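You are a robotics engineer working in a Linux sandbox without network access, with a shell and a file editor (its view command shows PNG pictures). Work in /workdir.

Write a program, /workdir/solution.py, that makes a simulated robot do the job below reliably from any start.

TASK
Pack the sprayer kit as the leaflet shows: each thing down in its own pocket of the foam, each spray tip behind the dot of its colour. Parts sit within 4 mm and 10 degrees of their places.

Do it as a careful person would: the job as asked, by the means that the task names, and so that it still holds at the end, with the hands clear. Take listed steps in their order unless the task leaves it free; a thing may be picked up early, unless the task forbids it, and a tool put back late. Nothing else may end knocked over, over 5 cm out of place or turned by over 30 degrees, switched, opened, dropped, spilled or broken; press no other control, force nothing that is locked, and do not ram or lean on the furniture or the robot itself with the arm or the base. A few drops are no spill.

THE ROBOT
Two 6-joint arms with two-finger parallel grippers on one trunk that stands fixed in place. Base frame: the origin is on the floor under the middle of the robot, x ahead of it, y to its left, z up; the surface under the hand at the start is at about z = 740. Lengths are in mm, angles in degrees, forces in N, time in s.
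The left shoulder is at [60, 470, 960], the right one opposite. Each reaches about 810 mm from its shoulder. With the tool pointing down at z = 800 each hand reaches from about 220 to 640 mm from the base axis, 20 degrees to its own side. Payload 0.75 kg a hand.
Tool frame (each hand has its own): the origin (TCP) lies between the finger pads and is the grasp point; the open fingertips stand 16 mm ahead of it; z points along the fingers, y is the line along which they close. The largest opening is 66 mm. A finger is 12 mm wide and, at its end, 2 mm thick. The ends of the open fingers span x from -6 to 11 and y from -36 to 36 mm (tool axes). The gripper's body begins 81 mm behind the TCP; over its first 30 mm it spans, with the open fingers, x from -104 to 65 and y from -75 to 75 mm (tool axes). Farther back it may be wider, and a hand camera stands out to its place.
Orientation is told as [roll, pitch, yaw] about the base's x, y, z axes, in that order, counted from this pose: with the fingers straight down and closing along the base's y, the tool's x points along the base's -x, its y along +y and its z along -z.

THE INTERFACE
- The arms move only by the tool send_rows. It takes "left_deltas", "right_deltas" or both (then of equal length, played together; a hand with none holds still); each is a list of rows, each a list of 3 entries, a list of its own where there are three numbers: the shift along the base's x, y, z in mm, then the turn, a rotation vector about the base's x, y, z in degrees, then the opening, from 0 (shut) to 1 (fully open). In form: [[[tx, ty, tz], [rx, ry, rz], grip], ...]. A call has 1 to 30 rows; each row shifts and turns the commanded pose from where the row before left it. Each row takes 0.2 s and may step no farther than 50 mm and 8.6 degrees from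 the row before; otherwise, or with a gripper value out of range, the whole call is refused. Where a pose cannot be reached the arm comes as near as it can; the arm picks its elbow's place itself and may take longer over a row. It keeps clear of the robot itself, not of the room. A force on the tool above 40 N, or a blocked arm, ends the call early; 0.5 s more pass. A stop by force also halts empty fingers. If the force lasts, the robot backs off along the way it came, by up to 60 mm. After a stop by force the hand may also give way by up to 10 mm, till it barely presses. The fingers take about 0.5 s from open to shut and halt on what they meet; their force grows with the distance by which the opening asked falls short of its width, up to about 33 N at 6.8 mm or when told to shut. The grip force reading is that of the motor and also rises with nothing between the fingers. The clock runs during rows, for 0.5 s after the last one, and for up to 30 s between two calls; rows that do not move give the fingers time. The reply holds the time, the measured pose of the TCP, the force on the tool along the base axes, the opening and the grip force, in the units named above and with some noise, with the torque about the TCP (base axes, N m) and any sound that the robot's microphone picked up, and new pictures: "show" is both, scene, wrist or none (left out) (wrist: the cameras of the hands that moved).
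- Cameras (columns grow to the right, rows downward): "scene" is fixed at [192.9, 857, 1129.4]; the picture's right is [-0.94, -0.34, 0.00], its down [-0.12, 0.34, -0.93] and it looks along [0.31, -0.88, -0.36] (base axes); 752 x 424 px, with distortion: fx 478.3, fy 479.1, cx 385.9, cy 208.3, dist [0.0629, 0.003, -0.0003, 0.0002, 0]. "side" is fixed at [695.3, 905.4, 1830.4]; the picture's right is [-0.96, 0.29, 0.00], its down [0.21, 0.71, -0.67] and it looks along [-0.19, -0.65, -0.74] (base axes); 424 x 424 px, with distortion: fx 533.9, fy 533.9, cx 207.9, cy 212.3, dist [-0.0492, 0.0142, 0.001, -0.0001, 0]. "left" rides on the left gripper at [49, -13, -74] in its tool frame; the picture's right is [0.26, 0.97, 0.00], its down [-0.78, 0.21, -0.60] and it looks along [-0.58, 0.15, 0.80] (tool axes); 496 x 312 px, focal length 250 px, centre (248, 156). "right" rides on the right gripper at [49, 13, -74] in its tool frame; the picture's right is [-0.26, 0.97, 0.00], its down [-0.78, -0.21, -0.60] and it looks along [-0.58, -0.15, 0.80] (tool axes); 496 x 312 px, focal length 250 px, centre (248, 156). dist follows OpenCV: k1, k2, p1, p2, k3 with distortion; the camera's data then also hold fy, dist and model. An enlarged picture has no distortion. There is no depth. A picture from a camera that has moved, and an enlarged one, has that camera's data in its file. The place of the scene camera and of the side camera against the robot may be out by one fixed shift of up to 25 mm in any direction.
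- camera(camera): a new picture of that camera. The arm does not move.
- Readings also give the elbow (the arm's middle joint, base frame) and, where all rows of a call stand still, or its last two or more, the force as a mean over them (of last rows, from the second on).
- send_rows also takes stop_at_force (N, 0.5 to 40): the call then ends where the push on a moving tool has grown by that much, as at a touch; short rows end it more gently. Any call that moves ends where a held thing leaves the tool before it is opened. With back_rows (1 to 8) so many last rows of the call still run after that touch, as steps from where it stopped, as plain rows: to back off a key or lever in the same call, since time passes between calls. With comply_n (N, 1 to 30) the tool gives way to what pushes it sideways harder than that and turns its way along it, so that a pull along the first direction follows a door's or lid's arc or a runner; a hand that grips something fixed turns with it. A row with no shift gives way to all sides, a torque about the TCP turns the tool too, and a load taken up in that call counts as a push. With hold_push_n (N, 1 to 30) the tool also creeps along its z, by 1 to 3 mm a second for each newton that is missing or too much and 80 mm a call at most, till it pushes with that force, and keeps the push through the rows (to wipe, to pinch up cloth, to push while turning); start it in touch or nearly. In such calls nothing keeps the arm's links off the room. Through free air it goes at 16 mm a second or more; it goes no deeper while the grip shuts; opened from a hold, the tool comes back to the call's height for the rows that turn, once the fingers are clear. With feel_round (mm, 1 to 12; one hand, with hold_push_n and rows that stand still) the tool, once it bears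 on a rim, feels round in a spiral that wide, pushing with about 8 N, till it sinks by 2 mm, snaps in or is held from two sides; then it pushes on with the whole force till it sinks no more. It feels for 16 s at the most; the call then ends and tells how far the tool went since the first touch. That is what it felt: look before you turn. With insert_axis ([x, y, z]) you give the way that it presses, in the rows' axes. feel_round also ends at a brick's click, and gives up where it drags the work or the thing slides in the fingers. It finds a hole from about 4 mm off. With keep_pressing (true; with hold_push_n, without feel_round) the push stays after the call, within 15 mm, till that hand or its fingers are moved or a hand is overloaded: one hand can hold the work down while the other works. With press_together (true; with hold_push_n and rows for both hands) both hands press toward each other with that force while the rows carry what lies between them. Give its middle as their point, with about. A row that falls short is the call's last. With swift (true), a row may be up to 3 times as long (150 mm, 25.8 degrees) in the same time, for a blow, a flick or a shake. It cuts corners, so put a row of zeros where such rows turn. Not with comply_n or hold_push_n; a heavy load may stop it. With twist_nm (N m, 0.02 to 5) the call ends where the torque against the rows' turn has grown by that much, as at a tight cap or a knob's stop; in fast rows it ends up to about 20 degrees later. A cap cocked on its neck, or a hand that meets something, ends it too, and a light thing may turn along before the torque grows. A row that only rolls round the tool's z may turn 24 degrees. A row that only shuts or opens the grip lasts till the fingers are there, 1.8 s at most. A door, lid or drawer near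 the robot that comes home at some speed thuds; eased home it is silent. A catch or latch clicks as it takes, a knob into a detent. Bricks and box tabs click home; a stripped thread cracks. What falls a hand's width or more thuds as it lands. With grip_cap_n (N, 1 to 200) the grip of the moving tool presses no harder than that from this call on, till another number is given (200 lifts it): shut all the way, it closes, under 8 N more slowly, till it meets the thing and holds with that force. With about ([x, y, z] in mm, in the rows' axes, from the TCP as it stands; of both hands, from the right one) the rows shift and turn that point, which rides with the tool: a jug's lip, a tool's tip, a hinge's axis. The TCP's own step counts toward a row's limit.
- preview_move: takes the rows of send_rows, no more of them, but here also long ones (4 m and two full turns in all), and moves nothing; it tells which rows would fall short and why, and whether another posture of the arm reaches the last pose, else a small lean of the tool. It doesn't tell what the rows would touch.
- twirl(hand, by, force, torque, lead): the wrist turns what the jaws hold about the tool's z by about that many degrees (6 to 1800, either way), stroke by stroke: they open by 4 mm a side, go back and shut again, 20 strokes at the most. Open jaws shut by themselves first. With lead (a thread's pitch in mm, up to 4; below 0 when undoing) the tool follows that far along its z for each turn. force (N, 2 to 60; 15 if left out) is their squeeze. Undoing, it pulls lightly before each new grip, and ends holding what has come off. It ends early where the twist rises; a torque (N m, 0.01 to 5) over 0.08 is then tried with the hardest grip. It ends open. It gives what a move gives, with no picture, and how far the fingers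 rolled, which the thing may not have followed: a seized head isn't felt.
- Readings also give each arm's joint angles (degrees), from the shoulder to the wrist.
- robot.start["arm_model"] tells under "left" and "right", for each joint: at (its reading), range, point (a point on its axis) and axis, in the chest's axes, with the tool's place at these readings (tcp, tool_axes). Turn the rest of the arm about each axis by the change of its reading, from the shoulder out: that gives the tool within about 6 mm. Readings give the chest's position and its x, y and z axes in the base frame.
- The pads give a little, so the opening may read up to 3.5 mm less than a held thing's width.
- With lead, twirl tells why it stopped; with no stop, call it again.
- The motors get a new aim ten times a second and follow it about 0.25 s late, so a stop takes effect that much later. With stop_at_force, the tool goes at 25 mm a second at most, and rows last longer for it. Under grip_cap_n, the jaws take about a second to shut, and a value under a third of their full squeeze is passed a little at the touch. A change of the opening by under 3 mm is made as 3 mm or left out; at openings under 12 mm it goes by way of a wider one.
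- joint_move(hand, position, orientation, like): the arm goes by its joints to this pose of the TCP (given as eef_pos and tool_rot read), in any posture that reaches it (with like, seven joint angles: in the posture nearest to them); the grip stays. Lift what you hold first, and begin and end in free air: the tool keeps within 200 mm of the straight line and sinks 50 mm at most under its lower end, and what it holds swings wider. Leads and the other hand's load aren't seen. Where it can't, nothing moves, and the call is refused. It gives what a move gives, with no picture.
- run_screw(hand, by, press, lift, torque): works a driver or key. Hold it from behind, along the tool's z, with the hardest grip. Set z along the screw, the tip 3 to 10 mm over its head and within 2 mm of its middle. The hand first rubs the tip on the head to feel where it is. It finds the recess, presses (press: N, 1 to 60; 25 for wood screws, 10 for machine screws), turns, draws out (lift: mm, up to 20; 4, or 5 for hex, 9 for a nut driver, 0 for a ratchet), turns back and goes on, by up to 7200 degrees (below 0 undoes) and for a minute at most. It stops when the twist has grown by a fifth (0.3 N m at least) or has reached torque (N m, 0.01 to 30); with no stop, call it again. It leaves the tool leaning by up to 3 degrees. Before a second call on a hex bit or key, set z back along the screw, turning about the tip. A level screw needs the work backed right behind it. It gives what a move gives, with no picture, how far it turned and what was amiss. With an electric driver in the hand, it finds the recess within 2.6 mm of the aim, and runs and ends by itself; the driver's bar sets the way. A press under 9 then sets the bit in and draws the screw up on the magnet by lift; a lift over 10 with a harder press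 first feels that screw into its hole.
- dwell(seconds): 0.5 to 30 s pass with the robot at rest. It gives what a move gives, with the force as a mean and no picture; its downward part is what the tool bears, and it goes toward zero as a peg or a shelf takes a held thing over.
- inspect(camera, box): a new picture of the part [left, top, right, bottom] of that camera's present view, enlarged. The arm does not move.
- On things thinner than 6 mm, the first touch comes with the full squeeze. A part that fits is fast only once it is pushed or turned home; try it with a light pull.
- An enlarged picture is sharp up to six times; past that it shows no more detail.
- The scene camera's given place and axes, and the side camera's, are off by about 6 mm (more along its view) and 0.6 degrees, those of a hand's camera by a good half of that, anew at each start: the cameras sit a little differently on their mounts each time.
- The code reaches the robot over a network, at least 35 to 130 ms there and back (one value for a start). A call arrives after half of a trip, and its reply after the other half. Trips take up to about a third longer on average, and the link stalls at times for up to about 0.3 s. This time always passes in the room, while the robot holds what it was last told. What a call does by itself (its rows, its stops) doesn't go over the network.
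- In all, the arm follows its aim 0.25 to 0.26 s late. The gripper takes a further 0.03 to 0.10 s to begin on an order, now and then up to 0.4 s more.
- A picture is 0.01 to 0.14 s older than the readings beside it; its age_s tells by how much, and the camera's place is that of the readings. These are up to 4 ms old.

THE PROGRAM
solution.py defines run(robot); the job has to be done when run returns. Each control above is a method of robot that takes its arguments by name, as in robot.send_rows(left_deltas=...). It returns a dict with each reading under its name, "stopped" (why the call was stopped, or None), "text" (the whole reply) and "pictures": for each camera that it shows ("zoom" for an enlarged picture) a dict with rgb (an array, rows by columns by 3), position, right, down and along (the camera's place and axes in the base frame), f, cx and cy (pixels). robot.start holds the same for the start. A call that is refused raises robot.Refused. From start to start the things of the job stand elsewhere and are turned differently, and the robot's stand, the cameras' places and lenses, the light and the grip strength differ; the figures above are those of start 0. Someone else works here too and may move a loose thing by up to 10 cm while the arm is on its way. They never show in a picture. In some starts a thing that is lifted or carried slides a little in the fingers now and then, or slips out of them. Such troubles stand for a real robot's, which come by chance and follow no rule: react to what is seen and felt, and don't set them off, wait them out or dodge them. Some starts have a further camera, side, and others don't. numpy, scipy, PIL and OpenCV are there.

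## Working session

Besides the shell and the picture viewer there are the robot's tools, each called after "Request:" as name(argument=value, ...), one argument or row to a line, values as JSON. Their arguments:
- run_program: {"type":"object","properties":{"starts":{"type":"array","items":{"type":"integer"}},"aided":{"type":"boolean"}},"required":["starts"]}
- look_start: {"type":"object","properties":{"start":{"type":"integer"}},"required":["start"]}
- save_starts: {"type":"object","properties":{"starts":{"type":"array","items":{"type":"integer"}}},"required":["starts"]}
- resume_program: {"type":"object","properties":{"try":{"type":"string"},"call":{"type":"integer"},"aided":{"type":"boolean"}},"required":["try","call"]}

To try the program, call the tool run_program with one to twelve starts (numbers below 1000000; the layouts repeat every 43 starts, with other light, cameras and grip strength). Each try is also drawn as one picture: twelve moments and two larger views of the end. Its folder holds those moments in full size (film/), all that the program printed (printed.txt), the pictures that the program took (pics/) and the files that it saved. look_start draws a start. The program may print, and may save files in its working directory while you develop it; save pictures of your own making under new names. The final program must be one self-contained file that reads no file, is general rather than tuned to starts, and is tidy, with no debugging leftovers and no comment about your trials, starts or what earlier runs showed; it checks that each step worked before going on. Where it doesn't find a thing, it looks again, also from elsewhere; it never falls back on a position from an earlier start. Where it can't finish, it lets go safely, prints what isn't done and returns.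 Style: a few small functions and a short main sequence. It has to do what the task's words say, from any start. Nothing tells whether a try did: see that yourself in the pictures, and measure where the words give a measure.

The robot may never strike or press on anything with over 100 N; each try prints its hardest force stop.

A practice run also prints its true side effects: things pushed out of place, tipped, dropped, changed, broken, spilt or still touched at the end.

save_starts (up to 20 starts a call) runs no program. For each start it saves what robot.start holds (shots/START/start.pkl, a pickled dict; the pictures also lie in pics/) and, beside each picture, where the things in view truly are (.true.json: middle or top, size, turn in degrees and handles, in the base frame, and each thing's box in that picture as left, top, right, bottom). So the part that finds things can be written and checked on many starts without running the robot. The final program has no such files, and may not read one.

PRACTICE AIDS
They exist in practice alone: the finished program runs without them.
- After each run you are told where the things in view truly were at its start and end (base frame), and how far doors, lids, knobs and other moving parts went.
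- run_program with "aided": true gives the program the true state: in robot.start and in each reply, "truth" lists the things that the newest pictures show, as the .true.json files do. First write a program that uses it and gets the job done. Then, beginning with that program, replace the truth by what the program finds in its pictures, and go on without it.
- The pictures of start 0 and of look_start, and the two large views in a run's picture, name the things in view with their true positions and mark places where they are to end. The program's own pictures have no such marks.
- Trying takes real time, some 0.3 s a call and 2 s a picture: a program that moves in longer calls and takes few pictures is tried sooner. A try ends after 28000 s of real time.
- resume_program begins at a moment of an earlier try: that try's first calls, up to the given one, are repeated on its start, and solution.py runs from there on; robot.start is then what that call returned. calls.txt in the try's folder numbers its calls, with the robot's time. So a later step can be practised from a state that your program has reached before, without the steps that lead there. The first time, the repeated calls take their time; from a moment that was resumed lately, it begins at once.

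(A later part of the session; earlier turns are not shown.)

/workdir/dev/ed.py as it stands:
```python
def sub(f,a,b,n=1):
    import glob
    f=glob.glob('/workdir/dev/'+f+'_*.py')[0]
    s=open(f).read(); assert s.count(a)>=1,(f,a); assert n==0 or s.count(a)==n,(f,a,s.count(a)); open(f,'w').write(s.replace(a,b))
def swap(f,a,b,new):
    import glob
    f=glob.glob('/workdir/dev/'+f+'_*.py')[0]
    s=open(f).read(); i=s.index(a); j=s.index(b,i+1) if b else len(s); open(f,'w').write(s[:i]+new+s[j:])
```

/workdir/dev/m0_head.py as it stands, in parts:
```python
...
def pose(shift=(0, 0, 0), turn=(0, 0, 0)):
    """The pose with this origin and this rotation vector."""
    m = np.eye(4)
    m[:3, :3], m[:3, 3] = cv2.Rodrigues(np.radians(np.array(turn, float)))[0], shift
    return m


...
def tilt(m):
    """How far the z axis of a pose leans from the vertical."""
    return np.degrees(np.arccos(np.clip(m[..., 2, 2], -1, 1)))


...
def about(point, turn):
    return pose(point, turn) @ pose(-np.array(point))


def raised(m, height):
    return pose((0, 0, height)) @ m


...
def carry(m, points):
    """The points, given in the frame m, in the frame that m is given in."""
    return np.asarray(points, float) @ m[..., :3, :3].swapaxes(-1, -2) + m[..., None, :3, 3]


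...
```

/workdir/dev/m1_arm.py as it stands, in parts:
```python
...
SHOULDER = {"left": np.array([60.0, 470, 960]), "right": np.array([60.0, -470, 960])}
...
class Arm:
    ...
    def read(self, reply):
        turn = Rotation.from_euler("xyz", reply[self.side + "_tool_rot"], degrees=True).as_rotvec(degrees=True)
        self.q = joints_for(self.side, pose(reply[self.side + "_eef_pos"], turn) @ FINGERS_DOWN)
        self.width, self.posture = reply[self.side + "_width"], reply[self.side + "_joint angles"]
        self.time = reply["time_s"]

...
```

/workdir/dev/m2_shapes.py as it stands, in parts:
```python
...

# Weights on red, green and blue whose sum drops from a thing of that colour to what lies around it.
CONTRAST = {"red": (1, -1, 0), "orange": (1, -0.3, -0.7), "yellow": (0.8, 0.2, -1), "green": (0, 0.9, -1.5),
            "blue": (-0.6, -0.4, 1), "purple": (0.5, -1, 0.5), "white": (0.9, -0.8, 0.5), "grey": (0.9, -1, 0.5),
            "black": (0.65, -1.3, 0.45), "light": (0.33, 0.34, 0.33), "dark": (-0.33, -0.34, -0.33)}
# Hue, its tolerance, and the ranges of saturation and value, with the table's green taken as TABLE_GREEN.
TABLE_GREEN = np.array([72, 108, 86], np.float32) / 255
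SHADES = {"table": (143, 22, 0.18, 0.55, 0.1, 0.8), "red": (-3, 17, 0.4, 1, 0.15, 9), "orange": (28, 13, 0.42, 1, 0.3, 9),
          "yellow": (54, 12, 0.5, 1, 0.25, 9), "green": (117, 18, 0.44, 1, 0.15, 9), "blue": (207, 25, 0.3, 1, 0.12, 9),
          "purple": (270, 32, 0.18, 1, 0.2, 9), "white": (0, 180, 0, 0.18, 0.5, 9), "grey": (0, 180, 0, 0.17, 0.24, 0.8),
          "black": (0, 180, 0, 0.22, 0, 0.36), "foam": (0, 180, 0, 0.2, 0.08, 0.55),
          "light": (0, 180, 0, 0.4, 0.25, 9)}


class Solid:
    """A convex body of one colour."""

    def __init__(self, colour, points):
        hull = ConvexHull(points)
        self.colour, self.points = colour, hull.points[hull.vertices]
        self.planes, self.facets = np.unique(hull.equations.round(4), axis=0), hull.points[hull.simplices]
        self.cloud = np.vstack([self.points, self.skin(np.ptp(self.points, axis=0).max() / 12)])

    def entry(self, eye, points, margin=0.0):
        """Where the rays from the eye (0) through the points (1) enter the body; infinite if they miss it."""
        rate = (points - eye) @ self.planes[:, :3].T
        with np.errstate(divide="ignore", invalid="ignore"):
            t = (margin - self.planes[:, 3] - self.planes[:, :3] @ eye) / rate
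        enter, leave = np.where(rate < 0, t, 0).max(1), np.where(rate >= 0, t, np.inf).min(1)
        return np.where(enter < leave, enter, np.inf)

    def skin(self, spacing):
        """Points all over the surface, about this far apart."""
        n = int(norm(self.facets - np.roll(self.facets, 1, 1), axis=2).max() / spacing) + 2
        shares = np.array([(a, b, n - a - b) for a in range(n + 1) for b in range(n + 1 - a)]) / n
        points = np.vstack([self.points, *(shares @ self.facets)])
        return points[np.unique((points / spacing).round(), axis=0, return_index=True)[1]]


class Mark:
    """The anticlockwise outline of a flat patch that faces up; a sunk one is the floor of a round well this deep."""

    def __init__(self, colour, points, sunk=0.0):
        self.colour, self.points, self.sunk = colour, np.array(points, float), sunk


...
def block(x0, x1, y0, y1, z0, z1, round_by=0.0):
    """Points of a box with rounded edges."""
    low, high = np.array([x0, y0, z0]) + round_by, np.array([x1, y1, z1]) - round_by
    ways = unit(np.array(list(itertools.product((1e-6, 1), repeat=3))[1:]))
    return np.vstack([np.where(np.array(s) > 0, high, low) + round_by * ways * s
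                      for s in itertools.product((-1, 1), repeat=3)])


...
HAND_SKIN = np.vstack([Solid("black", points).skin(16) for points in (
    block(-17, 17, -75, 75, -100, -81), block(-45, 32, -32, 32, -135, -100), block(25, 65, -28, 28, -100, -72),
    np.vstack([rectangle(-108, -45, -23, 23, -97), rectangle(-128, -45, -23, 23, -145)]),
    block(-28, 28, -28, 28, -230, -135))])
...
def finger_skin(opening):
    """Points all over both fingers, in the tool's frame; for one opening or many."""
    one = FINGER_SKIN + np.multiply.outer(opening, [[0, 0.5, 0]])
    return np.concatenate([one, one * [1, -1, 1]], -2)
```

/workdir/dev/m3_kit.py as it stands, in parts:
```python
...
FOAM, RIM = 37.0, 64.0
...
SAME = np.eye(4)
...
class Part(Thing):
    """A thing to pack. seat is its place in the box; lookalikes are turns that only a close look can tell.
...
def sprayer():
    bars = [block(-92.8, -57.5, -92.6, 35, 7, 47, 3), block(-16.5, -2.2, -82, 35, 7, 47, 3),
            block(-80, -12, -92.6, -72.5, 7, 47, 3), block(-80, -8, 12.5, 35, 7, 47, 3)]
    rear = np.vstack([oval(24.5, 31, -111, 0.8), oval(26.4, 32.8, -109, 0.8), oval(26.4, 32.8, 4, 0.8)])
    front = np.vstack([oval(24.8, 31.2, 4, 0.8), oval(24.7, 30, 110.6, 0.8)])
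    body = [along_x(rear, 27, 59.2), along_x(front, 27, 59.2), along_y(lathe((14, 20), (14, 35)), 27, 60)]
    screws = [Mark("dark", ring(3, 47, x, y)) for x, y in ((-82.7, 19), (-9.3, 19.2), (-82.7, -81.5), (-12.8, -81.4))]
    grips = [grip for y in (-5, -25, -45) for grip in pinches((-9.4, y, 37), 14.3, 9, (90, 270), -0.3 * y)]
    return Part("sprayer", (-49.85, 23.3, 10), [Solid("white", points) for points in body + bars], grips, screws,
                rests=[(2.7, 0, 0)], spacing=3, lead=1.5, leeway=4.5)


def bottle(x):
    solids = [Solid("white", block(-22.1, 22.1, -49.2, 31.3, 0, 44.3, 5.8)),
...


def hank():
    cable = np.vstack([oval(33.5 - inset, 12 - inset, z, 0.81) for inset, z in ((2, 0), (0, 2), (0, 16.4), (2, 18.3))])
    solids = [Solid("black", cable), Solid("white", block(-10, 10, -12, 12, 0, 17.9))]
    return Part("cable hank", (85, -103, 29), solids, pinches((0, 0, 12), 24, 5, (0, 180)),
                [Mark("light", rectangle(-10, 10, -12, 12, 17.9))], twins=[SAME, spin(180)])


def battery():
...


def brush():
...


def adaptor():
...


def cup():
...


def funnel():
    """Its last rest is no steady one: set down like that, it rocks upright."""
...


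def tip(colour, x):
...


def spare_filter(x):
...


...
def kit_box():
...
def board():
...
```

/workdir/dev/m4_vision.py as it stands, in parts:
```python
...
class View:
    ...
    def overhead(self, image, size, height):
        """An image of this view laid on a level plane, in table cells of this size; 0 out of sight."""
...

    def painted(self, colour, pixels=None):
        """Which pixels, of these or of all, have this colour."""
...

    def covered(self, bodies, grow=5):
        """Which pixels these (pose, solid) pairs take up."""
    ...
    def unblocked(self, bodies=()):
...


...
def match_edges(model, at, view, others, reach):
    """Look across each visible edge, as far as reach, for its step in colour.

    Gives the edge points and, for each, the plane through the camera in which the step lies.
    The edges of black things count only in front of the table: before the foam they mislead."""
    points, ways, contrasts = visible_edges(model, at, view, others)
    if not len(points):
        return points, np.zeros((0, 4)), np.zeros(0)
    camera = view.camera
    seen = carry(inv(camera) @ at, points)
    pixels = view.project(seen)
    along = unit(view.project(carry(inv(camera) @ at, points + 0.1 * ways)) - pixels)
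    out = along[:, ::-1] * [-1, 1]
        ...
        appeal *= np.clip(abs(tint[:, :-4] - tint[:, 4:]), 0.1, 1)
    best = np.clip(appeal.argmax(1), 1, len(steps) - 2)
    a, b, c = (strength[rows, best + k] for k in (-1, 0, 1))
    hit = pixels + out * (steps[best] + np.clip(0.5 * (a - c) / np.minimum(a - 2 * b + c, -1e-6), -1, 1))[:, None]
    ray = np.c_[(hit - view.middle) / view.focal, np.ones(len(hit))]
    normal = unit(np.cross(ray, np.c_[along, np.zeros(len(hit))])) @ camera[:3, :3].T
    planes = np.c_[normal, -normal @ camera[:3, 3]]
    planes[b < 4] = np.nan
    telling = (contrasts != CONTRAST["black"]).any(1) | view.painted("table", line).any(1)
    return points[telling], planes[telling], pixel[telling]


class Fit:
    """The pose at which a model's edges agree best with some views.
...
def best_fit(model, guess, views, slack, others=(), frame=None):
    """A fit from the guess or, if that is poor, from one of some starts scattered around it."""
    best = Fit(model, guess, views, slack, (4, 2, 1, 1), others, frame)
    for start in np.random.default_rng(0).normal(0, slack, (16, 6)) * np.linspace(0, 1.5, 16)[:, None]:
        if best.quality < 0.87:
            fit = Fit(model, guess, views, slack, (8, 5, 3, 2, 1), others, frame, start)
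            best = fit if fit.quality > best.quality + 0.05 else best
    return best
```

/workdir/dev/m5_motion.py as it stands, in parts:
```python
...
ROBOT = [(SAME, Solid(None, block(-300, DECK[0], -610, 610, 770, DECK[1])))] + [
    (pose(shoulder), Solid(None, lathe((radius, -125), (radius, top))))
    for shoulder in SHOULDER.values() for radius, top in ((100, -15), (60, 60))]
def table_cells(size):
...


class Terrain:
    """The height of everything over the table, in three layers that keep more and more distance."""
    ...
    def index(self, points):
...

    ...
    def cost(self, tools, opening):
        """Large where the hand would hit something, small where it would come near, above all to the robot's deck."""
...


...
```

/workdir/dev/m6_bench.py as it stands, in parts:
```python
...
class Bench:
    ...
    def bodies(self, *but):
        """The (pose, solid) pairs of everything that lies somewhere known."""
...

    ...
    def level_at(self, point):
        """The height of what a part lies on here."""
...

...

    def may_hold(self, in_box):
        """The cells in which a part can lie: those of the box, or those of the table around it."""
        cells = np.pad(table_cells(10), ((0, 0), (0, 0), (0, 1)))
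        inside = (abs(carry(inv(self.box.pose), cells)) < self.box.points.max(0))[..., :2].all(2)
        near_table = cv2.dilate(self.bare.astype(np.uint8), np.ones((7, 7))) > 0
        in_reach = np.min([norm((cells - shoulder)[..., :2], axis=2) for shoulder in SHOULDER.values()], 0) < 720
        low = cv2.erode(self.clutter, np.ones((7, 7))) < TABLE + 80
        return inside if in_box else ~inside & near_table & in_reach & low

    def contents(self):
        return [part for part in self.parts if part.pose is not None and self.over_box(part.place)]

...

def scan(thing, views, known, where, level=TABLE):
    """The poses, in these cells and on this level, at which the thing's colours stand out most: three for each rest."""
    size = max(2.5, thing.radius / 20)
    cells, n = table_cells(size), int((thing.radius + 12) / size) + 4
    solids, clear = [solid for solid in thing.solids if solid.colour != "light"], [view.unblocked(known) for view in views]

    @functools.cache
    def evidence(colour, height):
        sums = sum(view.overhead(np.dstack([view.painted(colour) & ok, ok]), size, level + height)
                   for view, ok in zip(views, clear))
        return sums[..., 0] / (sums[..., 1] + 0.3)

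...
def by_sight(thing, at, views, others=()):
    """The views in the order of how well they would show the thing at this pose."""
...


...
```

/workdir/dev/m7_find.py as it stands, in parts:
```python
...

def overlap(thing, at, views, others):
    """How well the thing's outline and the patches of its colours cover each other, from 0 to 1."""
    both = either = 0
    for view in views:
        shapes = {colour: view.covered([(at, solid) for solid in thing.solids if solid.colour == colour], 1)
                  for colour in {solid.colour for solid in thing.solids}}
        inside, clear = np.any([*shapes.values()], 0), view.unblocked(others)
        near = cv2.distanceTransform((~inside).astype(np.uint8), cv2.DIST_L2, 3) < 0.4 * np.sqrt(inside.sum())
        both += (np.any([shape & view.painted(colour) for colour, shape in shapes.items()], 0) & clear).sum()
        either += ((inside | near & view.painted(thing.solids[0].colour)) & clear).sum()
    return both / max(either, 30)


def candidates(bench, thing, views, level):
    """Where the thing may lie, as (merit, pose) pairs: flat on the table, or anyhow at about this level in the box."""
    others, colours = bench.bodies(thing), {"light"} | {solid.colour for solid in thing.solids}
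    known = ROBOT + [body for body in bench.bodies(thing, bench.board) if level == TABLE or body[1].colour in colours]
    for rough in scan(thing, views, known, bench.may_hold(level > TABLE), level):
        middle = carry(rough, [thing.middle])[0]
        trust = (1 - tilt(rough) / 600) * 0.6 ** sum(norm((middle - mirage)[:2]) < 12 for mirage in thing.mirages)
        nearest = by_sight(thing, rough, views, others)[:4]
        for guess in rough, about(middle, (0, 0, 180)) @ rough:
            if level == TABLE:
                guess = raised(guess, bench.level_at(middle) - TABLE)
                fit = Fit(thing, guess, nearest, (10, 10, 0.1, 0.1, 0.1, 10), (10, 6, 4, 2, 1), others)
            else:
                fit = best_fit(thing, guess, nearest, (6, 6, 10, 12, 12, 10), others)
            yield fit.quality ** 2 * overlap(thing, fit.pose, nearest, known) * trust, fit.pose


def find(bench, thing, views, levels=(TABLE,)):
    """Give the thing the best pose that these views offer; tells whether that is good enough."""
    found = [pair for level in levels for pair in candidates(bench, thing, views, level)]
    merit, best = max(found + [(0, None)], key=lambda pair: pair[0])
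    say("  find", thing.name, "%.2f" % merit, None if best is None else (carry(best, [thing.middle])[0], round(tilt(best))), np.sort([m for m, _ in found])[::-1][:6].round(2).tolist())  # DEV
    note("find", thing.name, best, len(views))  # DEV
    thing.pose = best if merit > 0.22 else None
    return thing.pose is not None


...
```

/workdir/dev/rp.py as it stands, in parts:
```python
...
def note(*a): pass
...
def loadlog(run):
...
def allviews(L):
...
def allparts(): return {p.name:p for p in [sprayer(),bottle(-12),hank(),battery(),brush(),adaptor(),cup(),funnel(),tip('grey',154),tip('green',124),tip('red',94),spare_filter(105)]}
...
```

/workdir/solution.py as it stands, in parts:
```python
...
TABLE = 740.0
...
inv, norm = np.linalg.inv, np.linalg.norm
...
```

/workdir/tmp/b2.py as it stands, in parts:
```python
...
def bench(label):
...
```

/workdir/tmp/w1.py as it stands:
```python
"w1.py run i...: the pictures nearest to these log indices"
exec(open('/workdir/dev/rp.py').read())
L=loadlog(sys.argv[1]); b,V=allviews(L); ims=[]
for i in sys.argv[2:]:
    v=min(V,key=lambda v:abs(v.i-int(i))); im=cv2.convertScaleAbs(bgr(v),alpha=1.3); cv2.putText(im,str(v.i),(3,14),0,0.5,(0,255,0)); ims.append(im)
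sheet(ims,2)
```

```bash
cd /workdir; cat > tmp/g1.py <<'E'
"g1.py run [name-filter] [max per name]: replay the finds of lost parts against the truth"
exec(open('/workdir/dev/rp.py').read())
NAMES={'sprayer':'cordless','bottle':'refill','cable hank':'hank','battery':'battery','brush':'brush','adaptor':'adaptor','cup':'cup','funnel':'funnel','filter':'filter'}
def cases(run):
    L=loadlog(run); b,V=allviews(L); truth={}; state=None; lastpos=None
    b.parts=[sprayer(),bottle(-12),bottle(50),hank(),battery(),brush(),adaptor(),cup(),funnel(),tip('grey',154),tip('green',124),tip('red',94),spare_filter(105),spare_filter(145)]
    order=[l[2][0] for l in L if l[0]=='note' and l[1]=='find'][:15]; tips=[n for n in order if 'tip' in n]
    b.parts[9:12]=[tip(n.split()[0],x) for n,x in zip(tips,(154,124,94))]
    for i,l in enumerate(L):
        if l[0]!='note':
            if l[2].get('truth'):
                for n in {t['name'] for t in l[2]['truth']}: truth[n]=[t for t in l[2]['truth'] if t['name']==n]+[t for t in truth.get(n,[])[:12]]
            if l[0]=='send_rows' and (l[2].get('stopped') or 1): lp={s:np.array(l[2][s+'_eef_pos']) for s in('left','right') if s+'_deltas' in l[1]}
        elif l[1]=='found': state=list(l[2][0][1:]); b.board.pose=l[2][0][0]; b.clutter,b.bare=l[2][1:]; box=b.box.pose
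        elif l[1]=='box': state=list(l[2][2]); box=l[2][1]
        elif l[1]=='check' : state=list(l[2][4]); box=l[2][5]; k=[j for j,p in enumerate(state) if p is not None and np.allclose(p,l[2][1])][0]; state[k]=l[2][2]; cur=k; lastpos=carry(l[2][2],[b.parts[k].middle])[0] if lastpos is None else lastpos
        elif l[1] in('grip','close'):
            cur=min([j for j,p in enumerate(b.parts) if p.name==l[2][0]],key=lambda j:1e3 if state[j] is None else norm((state[j]-l[2][1])[:3,3])); lastpos=None if l[1]=='grip' else l[2][1][:3,3]
        elif l[1]=='drop': lastpos=list(lp.values())[0]
        elif l[1]=='find' and state is not None:
            if lastpos is None: lastpos=list(lp.values())[0]
            k=cur if b.parts[cur].name==l[2][0] else [j for j,p in enumerate(b.parts) if p.name==l[2][0]][0]
            if len(l[2])>3: state,box,lastpos,k=list(l[2][3]),l[2][4],l[2][5],l[2][6]
            for p,s in zip(b.parts,state): p.pose=s
            p=b.parts[k]; p.pose=None; p.last_place=lastpos; p.mirages=[]; b.box.pose=box
            T=[t for n in truth for t in truth[n][:1+('tip' in n)*2+(p.name in('bottle','filter'))] if NAMES.get(p.name,'tip') in n]
            T=sorted(T,key=lambda t:-min([norm(q.place-t['centre']) for q in b.parts if q.pose is not None and q.name.split()[-1]==p.name.split()[-1]]+[1e3]))[:1]
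            yield i,b,p,[v for v in V if v.i<i][-l[2][2]:],T[0]
            state[k]=l[2][1]
if __name__=='__main__':
    from collections import Counter
    for run in sys.argv[1].split(','):
        seen=Counter()
        for i,b,p,views,T in cases(run):
            if len(sys.argv)>2 and sys.argv[2] not in p.name: continue
            key=(p.name,tuple(np.round(np.array(T['centre'])/15))); seen[key]+=1
            if seen[key]>int((sys.argv+['','2'])[3] if len(sys.argv)>3 else 2): continue
            t0=time.process_time()
            C=sorted([c for lv in (TABLE,TABLE+32,TABLE+58) for c in candidates(b,p,views,lv)],key=lambda c:-c[0])
            d=[norm(carry(c[1],[p.middle])[0]-T['centre']) for c in C]
            good=[c for c,e in zip(C,d) if e<12]; bad=[c for c,e in zip(C,d) if e>=12]
            print(run[3:],i,p.name,len(views),'v | true',np.round(T['centre']),T['yaw'],T['tilt'],'| good','%.2f yaw %.0f tilt %.0f'%(good[0][0],np.degrees(np.arctan2(good[0][1][1,0],good[0][1][0,0])),tilt(good[0][1])) if good else '-','| bad %.2f'%bad[0][0] if bad else '','OK' if good and d[0]<12 and C[0][0]>0.22 else 'FALSE' if C[0][0]>0.22 else 'none','%.0fs'%(time.process_time()-t0),flush=True)
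E
(timeout 560 python3 tmp/g1.py 034_start49,034_start53 > tmp/o1.txt 2>&1 &  timeout 560 python3 tmp/g1.py 034_start50,034_start54 > tmp/o2.txt 2>&1; wait); cat tmp/o1.txt tmp/o2.txt | cut -c1-150
```

```text
_start49 140 sprayer 4 v | true [559. 354. 764.] -93.0 3 | good 0.57 yaw -93 tilt 3 | bad 0.12 OK 33s
_start49 358 cable hank 4 v | true [356. -83. 778.] -85.0 0 | good 0.47 yaw -83 tilt 5 | bad 0.26 OK 23s
_start49 396 battery 4 v | true [ 528. -376.  749.] -85.0 126 | good 0.55 yaw -85 tilt 0 | bad 0.03 OK 16s
_start49 699 funnel 4 v | true [ 549. -110.  780.] -38.0 0 | good 0.45 yaw -56 tilt 3 | bad 0.24 OK 74s
_start49 742 grey tip 4 v | true [ 434. -118.  786.] -43.0 91 | good - | bad 0.23 FALSE 36s
_start49 779 grey tip 4 v | true [ 434. -118.  786.] -43.0 91 | good - | bad 0.42 FALSE 28s
_start49 1223 red tip 4 v | true [ 505. -388.  755.] -21.0 0 | good 0.64 yaw -165 tilt 0 | bad 0.09 OK 37s
_start49 1579 sprayer 4 v | true [396.  33. 811.] 0.0 17 | good 0.18 yaw -1 tilt 7 | bad 0.16 none 42s
_start49 1630 sprayer 24 v | true [396.  33. 811.] 0.0 17 | good 0.24 yaw 1 tilt 7 | bad 0.19 OK 44s
_start49 1890 grey tip 4 v | true [ 456. -145.  786.] -40.0 90 | good 0.50 yaw -126 tilt 101 | bad 0.35 OK 33s
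_start49 1991 grey tip 4 v | true [404. -39. 785.] 16.0 53 | good 0.55 yaw -95 tilt 52 | bad 0.42 OK 28s
_start53 138 sprayer 4 v | true [524. 337. 764.] -109.0 3 | good 0.72 yaw -109 tilt 3 | bad 0.47 OK 29s
_start53 399 bottle 4 v | true [454. 282. 762.] -107.0 0 | good 0.76 yaw -108 tilt 0 | bad 0.11 OK 39s
_start53 646 battery 4 v | true [328. -42. 786.] -113.0 98 | good 0.73 yaw -113 tilt 2 | bad 0.43 OK 20s
_start53 1001 funnel 4 v | true [ 421. -517.  762.] 172.0 0 | good 0.64 yaw 144 tilt 0 | bad 0.21 OK 46s
_start50 137 sprayer 4 v | true [577. 193. 821.] -64.0 27 | good 0.09 yaw -66 tilt 28 | bad 0.12 none 37s
_start50 188 sprayer 24 v | true [577. 193. 821.] -64.0 27 | good - | bad 0.08 none 46s
_start50 480 bottle 4 v | true [379. 326. 762.] 69.0 0 | good 0.77 yaw 69 tilt 0 | bad 0.41 OK 37s
_start50 628 battery 4 v | true [ 482. -304.  749.] -19.0 3 | good 0.74 yaw -19 tilt 0 | bad 0.27 OK 15s
_start50 824 cup 4 v | true [ 582. -466.  761.] 71.0 0 | good 0.67 yaw 180 tilt 0 | bad 0.07 OK 23s
_start50 1003 grey tip 4 v | true [ 522. -264.  755.] 12.0 0 | good 0.57 yaw -167 tilt 0 | bad 0.40 OK 30s
_start50 1211 filter 4 v | true [ 623. -392.  749.] 125.0 90 | good 0.65 yaw 56 tilt 90 | bad 0.23 OK 33s
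_start50 1357 sprayer 4 v | true [591. 202. 785.] -75.0 16 | good - | bad 0.07 none 41s
_start50 1407 sprayer 24 v | true [591. 202. 785.] -75.0 16 | good - | bad 0.14 none 46s
_start50 1788 bottle 4 v | true [477. 276. 762.] -95.0 0 | good - | bad 0.19 none 39s
_start54 143 sprayer 4 v | true [545.  95. 805.] -98.0 14 | good 0.10 yaw -98 tilt 16 | bad 0.11 none 42s
_start54 193 sprayer 24 v | true [545.  95. 805.] -98.0 14 | good 0.52 yaw -98 tilt 14 | bad 0.04 OK 45s
_start54 472 cable hank 4 v | true [514.  43. 807.] -87.0 10 | good 0.19 yaw -0 tilt 9 | bad 0.20 none 26s
_start54 522 cable hank 24 v | true [514.  43. 807.] -87.0 10 | good 0.19 yaw 5 tilt 5 | bad 0.21 none 28s
_start54 1181 grey tip 4 v | true [ 484. -261.  755.] -58.0 0 | good 0.62 yaw 9 tilt 0 | bad 0.40 OK 29s
```

```bash
cd /workdir; cat > tmp/q6.py <<'E'
exec(open('/workdir/dev/rp.py').read())
P=allparts(); box=kit_box()
for run in sys.argv[1:]:
    L=loadlog(run); b,V=allviews(L); D={}
    for i,l in enumerate(L):
        if l[0]=='note' and l[1]=='check' and l[2][0] in('cable hank','adaptor','grey tip') and l[2][2][2,3]>750:
            n=l[2]; p=P[n[0]]
            for v,o in zip([v for v in V if v.i<i][-len(n[3]):],n[3]):
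                v.offset=o; val=(v.rgb*v.gain).max(2); ok=v.unblocked()
                m=cv2.erode(v.covered([(n[2],p.solids[0])],1).astype(np.uint8),np.ones((5,5)))>0
                if len(p.solids)>1: m&=~v.covered([(n[2],p.solids[1])],5)
                D.setdefault(n[0],[]).append(val[m&ok])
                patch=[(n[5],Solid(None,block(x,x+14,y,y+10,FOAM-.1,FOAM))) for x,y in((30,-104),(130,-100),(75,-50),(70,70),(-60,-110))]
                D.setdefault('foam',[]).append(val[v.covered(patch,1)&ok])
    print(run,{k:np.percentile(np.concatenate(x),[15,50,85]).round(2).tolist() for k,x in D.items()})
E
python3 tmp/q6.py 031_start61 031_start58 031_start46 031_start59 031_start47 031_start55
```

```text
031_start61 {'cable hank': [0.04, 0.11, 0.17], 'foam': [0.26, 0.33, 0.49], 'adaptor': [0.14, 0.27, 0.4], 'grey tip': [0.21, 0.38, 0.69]}
031_start58 {'cable hank': [0.04, 0.13, 0.2], 'foam': [0.24, 0.29, 0.36], 'adaptor': [0.09, 0.24, 0.31], 'grey tip': [0.17, 0.31, 0.6]}
031_start46 {'cable hank': [0.06, 0.15, 0.24], 'foam': [0.3, 0.42, 0.53], 'adaptor': [0.12, 0.22, 0.39], 'grey tip': [0.22, 0.38, 0.75]}
031_start59 {'cable hank': [0.05, 0.14, 0.21], 'foam': [0.24, 0.35, 0.44], 'adaptor': [0.13, 0.24, 0.39], 'grey tip': [0.23, 0.37, 0.63]}
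031_start47 {'adaptor': [0.16, 0.27, 0.29], 'foam': [0.23, 0.3, 0.36], 'grey tip': [0.2, 0.32, 0.55], 'cable hank': [0.05, 0.13, 0.2]}
031_start55 {'cable hank': [0.05, 0.13, 0.22], 'foam': [0.27, 0.35, 0.42], 'adaptor': [0.12, 0.28, 0.4], 'grey tip': [0.24, 0.37, 0.59]}
```

```bash
cd /workdir; python3 - <<'E'
exec(open('dev/ed.py').read())
# colours
swap('m2','# Weights on red','class Solid','''# Weights on red, green and blue whose sum drops from a thing of that colour to what lies around it.
CONTRAST = {"red": (1, -1, 0), "orange": (1, -0.3, -0.7), "yellow": (0.8, 0.2, -1), "green": (0, 0.9, -1.5),
            "blue": (-0.6, -0.4, 1), "purple": (0.5, -1, 0.5), "white": (0.9, -0.8, 0.5), "grey": (0.9, -1, 0.5),
            "black": (0.65, -1.3, 0.45), "jet": (0.65, -1.3, 0.45), "light": (0.33, 0.34, 0.33),
            "dark": (-0.33, -0.34, -0.33)}
# Hue, its tolerance, and the ranges of saturation and value, with the table's green taken as TABLE_GREEN.
TABLE_GREEN = np.array([72, 108, 86], np.float32) / 255
SHADES = {"table": (143, 22, 0.18, 0.55, 0.1, 0.8), "red": (-3, 17, 0.4, 1, 0.15, 9),
          "orange": (28, 13, 0.42, 1, 0.3, 9), "yellow": (54, 12, 0.5, 1, 0.25, 9),
          "green": (117, 18, 0.44, 1, 0.15, 9), "blue": (207, 25, 0.3, 1, 0.12, 9),
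          "purple": (270, 32, 0.18, 1, 0.2, 9), "white": (0, 180, 0, 0.18, 0.5, 9),
          "grey": (0, 180, 0, 0.17, 0.24, 0.8), "black": (0, 180, 0, 0.22, 0, 0.36), "jet": (0, 180, 0, 0.22, 0, 0.24),
          "foam": (0, 180, 0, 0.2, 0.08, 0.55), "light": (0, 180, 0, 0.4, 0.25, 9)}


''')
sub('m2','''class Mark:''','''def intrusion(points, bodies):
    """How deep these points reach into any of these (pose, solid) pairs; below 0 where they keep clear."""
    return max(-(carry(inv(place), points) @ solid.planes[:, :3].T + solid.planes[:, 3]).max(1).min()
               for place, solid in bodies)


class Mark:''')
sub('m3','Solid("black", cable)','Solid("jet", cable)')
sub('m3','''    return Part("sprayer", (-49.85, 23.3, 10), [Solid("white", points) for points in body + bars], grips, screws,
                rests=[(2.7, 0, 0)], spacing=3, lead=1.5, leeway=4.5)''','''    solids, hand = [Solid("white", points) for points in body + bars], np.vstack([finger_skin(26), HAND_SKIN])
    grips = [grip for grip in grips if intrusion(carry(grip.tool, hand), [(SAME, solid) for solid in solids]) < -3]
    return Part("sprayer", (-49.85, 23.3, 10), solids, grips, screws, rests=[(2.7, 0, 0)], spacing=3, lead=1.5,
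                leeway=4.5)''')
sub('m4','''    The edges of black things count only in front of the table: before the foam they mislead."""''','''    The edges of black things count only before the table or something white: before the foam they mislead."""''')
sub('m4','''    telling = (contrasts != CONTRAST["black"]).any(1) | view.painted("table", line).any(1)
''','''    backed = view.painted("table", line) | view.painted("white", line)
    telling = (contrasts != CONTRAST["black"]).any(1) | backed.any(1)
''')
E
python3 - <<'E'
exec(open('/workdir/dev/rp.py').read())
p=sprayer(); print(len(p.grips))
at=pose((500,0,TABLE))@p.rests[0]; t1=Terrain(np.full((90,170),TABLE),[(at,s) for s in p.solids])
tools=at@np.array([g.tool for g in p.grips]); print(np.sort(t1.cost(tools,np.full(len(tools),26.3)))[::-1][:20])
E
```

```text
93
[2.87 2.32 1.69 1.41 0.   0.   0.   0.   0.   0.   0.   0.   0.   0.   0.   0.   0.   0.   0.   0.  ]
```

```bash
cd /workdir; python3 - <<'E'
exec(open('dev/ed.py').read())
sub('m4','''    The edges of black things count only before the table or something white: before the foam they mislead."""''','''    The edges of black things count only in front of the table: before the foam they mislead."""''')
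sub('m4','''    backed = view.painted("table", line) | view.painted("white", line)
    telling = (contrasts != CONTRAST["black"]).any(1) | backed.any(1)
''','''    telling = (contrasts != CONTRAST["black"]).any(1) | view.painted("table", line).any(1)
''')
sub('m4','''    for start in np.random.default_rng(0).normal(0, slack, (16, 6)) * np.linspace(0, 1.5, 16)[:, None]:
        if best.quality < 0.87:
            fit = Fit(model, guess, views, slack, (8, 5, 3, 2, 1), others, frame, start)''','''    reaches = [reach for reach in (20, 13, 8, 5, 3, 2, 1) if reach <= max(8, 1.3 * slack[0])]
    for start in np.random.default_rng(0).normal(0, slack, (16, 6)) * np.linspace(0, 1.5, 16)[:, None]:
        if best.quality < 0.87:
            fit = Fit(model, guess, views, slack, reaches, others, frame, start)''')
swap('m6','    def may_hold','    def contents','''    def may_hold(self, thing, flat):
        """The cells in which a thing can lie: flat on the table, or else in the box or where it was lost."""
        cells = np.pad(table_cells(10), ((0, 0), (0, 0), (0, 1)))
        inside = (abs(carry(inv(self.box.pose), cells)) < self.box.points.max(0))[..., :2].all(2)
        if not flat:
            return inside | (norm((cells - thing.last_place)[..., :2], axis=2) < 130)
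        near_table = cv2.dilate(self.bare.astype(np.uint8), np.ones((7, 7))) > 0
        in_reach = np.min([norm((cells - shoulder)[..., :2], axis=2) for shoulder in SHOULDER.values()], 0) < 720
        low = cv2.erode(self.clutter, np.ones((7, 7))) < TABLE + 80
        return ~inside & near_table & in_reach & low

''')
swap('m7','def candidates','def find(','''def possible(bench, thing, at):
    """Whether there is room for the thing at this pose."""
    hard = [(place, solid) for place, solid in bench.bodies(thing, bench.board) if solid.colour != "foam"]
    return intrusion(carry(at, thing.skin), hard) < 5 and carry(at, thing.points)[:, 2].min() > TABLE - 8


def candidates(bench, thing, views, level):
    """Where the thing may lie, as (merit, pose) pairs: flat on the table, or anyhow at about this level."""
    others, colours = bench.bodies(thing), ("light", thing.solids[0].colour)
    known = ROBOT + [body for body in bench.bodies(thing, bench.board) if level == TABLE or body[1].colour in colours]
    for rough in scan(thing, views, known, bench.may_hold(thing, level == TABLE), level):
        middle, slack = carry(rough, [thing.middle])[0], max(6, thing.radius / 8)
        trust = (1 - tilt(rough) / 600) * 0.6 ** sum(norm((middle - mirage)[:2]) < 12 for mirage in thing.mirages)
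        nearest = by_sight(thing, rough, views, others)[:4]
        for guess in rough, about(middle, (0, 0, 180)) @ rough:
            if level == TABLE:
                guess = raised(guess, bench.level_at(middle) - TABLE)
                fit = Fit(thing, guess, nearest, (10, 10, 0.1, 0.1, 0.1, 10), (10, 6, 4, 2, 1), others)
            else:
                fit = best_fit(thing, guess, nearest, (slack, slack, 10, 12, 12, 10), others)
            DBG.append((fit.quality, fit.count, overlap(thing, fit.pose, nearest, known), possible(bench, thing, fit.pose)))  # DEV
            if level == TABLE or possible(bench, thing, fit.pose):
                yield fit.quality ** 2 * overlap(thing, fit.pose, nearest, known) * trust, fit.pose


''')
sub('m7','def overlap(','DBG = []  # DEV\ndef overlap(')
sub('m7','''    note("find", thing.name, best, len(views))  # DEV''','''    note("find", thing.name, best, len(views), [p.pose for p in bench.parts], bench.box.pose, getattr(thing, "last_place", None), (bench.parts + [thing]).index(thing))  # DEV''')
s=open('tmp/g1.py').read()
s=s.replace("C=sorted([c for lv","C=sorted([c+(DBG[-1],) for lv").replace("""'| bad %.2f'%bad[0][0] if bad else ''""","""np.round(good[0][2][:3],2) if good else '','| bad %.2f'%bad[0][0] if bad else '',np.round(bad[0][2][:3],2) if bad else ''""").replace("np.round(T['centre']),T['yaw'],T['tilt']","'%.0f,%.0f,%.0f'%tuple(T['centre']),T['yaw'],T['tilt']")
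open('tmp/g1.py','w').write(s)
E
(timeout 570 python3 tmp/g1.py 034_start49,034_start53 > tmp/o1.txt 2>&1 &  timeout 570 python3 tmp/g1.py 034_start54,034_start50 > tmp/o2.txt 2>&1; wait); cat tmp/o1.txt tmp/o2.txt | cut -c7-170 | tr -s ' '
```

```text
49 140 sprayer 4 v | true 559,354,764 -93.0 3 | good 0.60 yaw -93 tilt 3 [ 0.91 1303. 0.73] | bad 0.12 [ 0.47 469. 0.53] OK 57s
49 358 cable hank 4 v | true 356,-83,778 -85.0 0 | good 0.70 yaw 96 tilt 4 [ 0.99 317. 0.71] | bad 0.18 [ 0.56 217. 0.58] OK 20s
49 396 battery 4 v | true 528,-376,749 -85.0 126 | good 0.55 yaw -85 tilt 0 [ 0.85 352. 0.77] | bad 0.08 [ 0.44 207. 0.41] OK 24s
49 699 funnel 4 v | true 549,-110,780 -38.0 0 | good 0.45 yaw -56 tilt 3 [ 0.79 303. 0.76] | bad 0.24 [ 0.66 114. 0.69] OK 75s
49 742 grey tip 4 v | true 434,-118,786 -43.0 91 | good - | bad 0.23 [ 0.74 144. 0.49] FALSE 39s
49 779 grey tip 4 v | true 434,-118,786 -43.0 91 | good - | bad 0.23 [ 0.69 104. 0.58] FALSE 31s
49 1223 red tip 4 v | true 505,-388,755 -21.0 0 | good 0.64 yaw -165 tilt 0 [ 0.93 507. 0.73] | bad 0.11 [ 0.56 250. 0.43] OK 44s
49 1579 sprayer 4 v | true 396,33,811 0.0 17 | good 0.69 yaw 0 tilt 17 [ 0.9 729. 0.86] | bad 0.08 [ 0.39 370. 0.54] OK 47s
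49 1630 sprayer 24 v | true 396,33,811 0.0 17 | good 0.75 yaw 0 tilt 17 [ 0.9 851. 0.92] | bad 0.05 [ 0.31 283. 0.58] OK 51s
49 1890 grey tip 4 v | true 456,-145,786 -40.0 90 | good 0.50 yaw -126 tilt 101 [ 0.93 331. 0.68] | bad 0.35 [ 0.83 52. 0.6 ] OK 34s
49 1991 grey tip 4 v | true 404,-39,785 16.0 53 | good 0.55 yaw -95 tilt 52 [ 0.89 472. 0.68] | bad 0.29 [ 0.76 105. 0.59] OK 28s
53 138 sprayer 4 v | true 524,337,764 -109.0 3 | good 0.72 yaw -109 tilt 3 [ 0.91 1307. 0.87] | bad 0.15 [ 0.49 436. 0.61] OK 56s
53 399 bottle 4 v | true 454,282,762 -107.0 0 | good 0.76 yaw -108 tilt 0 [ 0.99 552. 0.78] | bad 0.10 [ 0.55 103. 0.39] OK 42s
54 143 sprayer 4 v | true 545,95,805 -98.0 14 | good 0.50 yaw -99 tilt 14 [ 0.84 1012. 0.72] | bad 0.14 [ 0.59 148. 0.4 ] OK 59s
54 193 sprayer 24 v | true 545,95,805 -98.0 14 | good 0.51 yaw -98 tilt 14 [ 0.85 928. 0.71] | bad 0.05 [ 0.33 394. 0.48] OK 63s
54 472 cable hank 4 v | true 514,43,807 -87.0 10 | good 0.44 yaw 91 tilt 11 [ 0.87 338. 0.58] | bad 0.19 [ 0.61 72. 0.52] OK 19s
54 522 cable hank 24 v | true 514,43,807 -87.0 10 | good 0.44 yaw 92 tilt 11 [ 0.89 330. 0.55] | bad 0.18 [ 0.66 136. 0.4 ] OK 20s
54 1181 grey tip 4 v | true 484,-261,755 -58.0 0 | good 0.62 yaw 9 tilt 0 [ 0.89 484. 0.79] | bad 0.40 [ 0.83 64. 0.68] OK 31s
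54 1317 red tip 4 v | true 497,-348,755 -115.0 0 | good 0.66 yaw -91 tilt 0 [ 0.93 496. 0.76] | bad 0.13 [ 0.6 271. 0.42] OK 46s
54 1411 filter 4 v | true 463,-191,756 -162.0 0 | good 0.69 yaw 63 tilt 0 [ 0.87 439. 0.9 ] | bad 0.24 [ 0.59 323. 0.67] OK 49s
50 137 sprayer 4 v | true 577,193,821 -64.0 27 | good - | bad 0.13 [ 0.46 473. 0.62] none 57s
50 188 sprayer 24 v | true 577,193,821 -64.0 27 | good 0.51 yaw -64 tilt 27 [ 0.87 922. 0.68] | bad 0.07 [ 0.36 378. 0.55] OK 59s
50 480 bottle 4 v | true 379,326,762 69.0 0 | good 0.77 yaw 69 tilt 0 [ 0.99 550. 0.77] | bad 0.27 [ 0.84 69. 0.38] OK 47s
50 628 battery 4 v | true 482,-304,749 -19.0 3 | good 0.74 yaw -19 tilt 0 [ 0.94 436. 0.85] | bad 0.27 [ 0.69 306. 0.57] OK 24s
50 824 cup 4 v | true 582,-466,761 71.0 0 | good 0.67 yaw 180 tilt 0 [ 0.88 747. 0.86] | bad 0.17 [ 0.5 419. 0.65] OK 47s
50 1003 grey tip 4 v | true 522,-264,755 12.0 0 | good 0.57 yaw -167 tilt 0 [ 0.91 498. 0.68] | bad 0.40 [ 0.84 21. 0.67] OK 29s
```

```bash
cd /workdir; python3 - <<'E'
exec(open('dev/ed.py').read())
sub('m6','''    def evidence(colour, height):
''','''    def evidence(colour, height):
        colour = on_foam(colour) if level > TABLE else colour
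''')
sub('m6','def scan(','''def on_foam(colour):
    """Only the lit side of a grey thing stands out from the foam."""
    return "white" if colour == "grey" else colour


def scan(''')
sub('m7','("light", thing.solids[0].colour)','("light", on_foam(thing.solids[0].colour))')
sub('m7','''            if level == TABLE or possible(bench, thing, fit.pose):
                yield fit.quality ** 2 * overlap(thing, fit.pose, nearest, known) * trust, fit.pose
''','''            proof = 1 if level == TABLE else possible(bench, thing, fit.pose) * min(fit.count / 200, 1)
            yield fit.quality ** 2 * overlap(thing, fit.pose, nearest, known) * trust * proof, fit.pose
''')
E
(timeout 570 python3 tmp/g1.py 034_start49,034_start54 grey 4 > tmp/o1.txt 2>&1 &  timeout 570 python3 tmp/g1.py 034_start50 sprayer 2 > tmp/o2.txt 2>&1; wait); cat tmp/o1.txt tmp/o2.txt | cut -c7-170 | tr -s ' '
```

```text
49 742 grey tip 4 v | true 434,-118,786 -43.0 91 | good 0.24 yaw 155 tilt 94 [ 0.88 379. 0.36] | bad 0.13 [ 0.57 307. 0.4 ] OK 39s
49 779 grey tip 4 v | true 434,-118,786 -43.0 91 | good 0.09 yaw 17 tilt 32 [ 0.93 41. 0.51] | bad 0.23 [ 0.69 104. 0.58] FALSE 23s
49 894 grey tip 4 v | true 439,-120,784 -37.0 114 | good - | bad 0.15 [ 1. 103. 0.34] none 27s
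49 1890 grey tip 4 v | true 456,-145,786 -40.0 90 | good 0.51 yaw -161 tilt 101 [ 0.94 338. 0.67] | bad 0.12 [ 0.53 170. 0.51] OK 31s
49 1991 grey tip 4 v | true 404,-39,785 16.0 53 | good - | bad 0.18 [ 0.61 59. 0.5 ] none 35s
54 1181 grey tip 4 v | true 484,-261,755 -58.0 0 | good 0.62 yaw 9 tilt 0 [ 0.89 484. 0.79] | bad 0.32 [ 0.81 116. 0.48] OK 42s
50 137 sprayer 4 v | true 577,193,821 -64.0 27 | good - | bad 0.13 [ 0.46 473. 0.62] none 54s
50 188 sprayer 24 v | true 577,193,821 -64.0 27 | good 0.51 yaw -64 tilt 27 [ 0.87 922. 0.68] | bad 0.07 [ 0.36 378. 0.55] OK 57s
50 1357 sprayer 4 v | true 591,202,785 -75.0 16 | good - | bad 0.07 [ 0.34 408. 0.64] none 55s
50 1407 sprayer 24 v | true 591,202,785 -75.0 16 | good - | bad 0.14 [ 0.45 515. 0.7 ] none 61s
```

```bash
cd /workdir; cp dev/m6_bench.py tmp/m6.bak; python3 - <<'E'
exec(open('dev/ed.py').read())
sub('m6','''        colour = on_foam(colour) if level > TABLE else colour
        sums = sum(view.overhead(np.dstack([view.painted(colour) & ok, ok]), size, level + height)
''','''        sums = sum(view.overhead(np.dstack([view.painted(colour) * ok * ((view.rgb * view.gain).max(2) * 2 if colour == "grey" and level > TABLE else 1), ok]), size, level + height)
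''')
E
timeout 570 python3 tmp/g1.py 034_start49 grey 4 | cut -c7-170 | tr -s ' '; cp tmp/m6.bak dev/m6_bench.py; python3 tmp/w1.py 034_start49 735 737 739 741 1984 1986 1988 1990
```

```text
49 742 grey tip 4 v | true 434,-118,786 -43.0 91 | good 0.12 yaw 79 tilt 14 [ 0.61 232. 0.33] | bad 0.20 [ 0.73 139. 0.62] none 39s
49 779 grey tip 4 v | true 434,-118,786 -43.0 91 | good - | bad 0.23 [ 0.69 104. 0.58] FALSE 33s
49 894 grey tip 4 v | true 439,-120,784 -37.0 114 | good 0.16 yaw 12 tilt 22 [ 0.81 141. 0.36] | bad 0.15 [ 1. 103. 0.34] none 29s
49 1890 grey tip 4 v | true 456,-145,786 -40.0 90 | good 0.50 yaw -176 tilt 100 [ 0.94 338. 0.67] | bad 0.16 [ 0.52 265. 0.57] OK 36s
49 1991 grey tip 4 v | true 404,-39,785 16.0 53 | good 0.55 yaw -95 tilt 52 [ 0.89 472. 0.68] | bad 0.18 [ 0.61 59. 0.5 ] OK 39s
```

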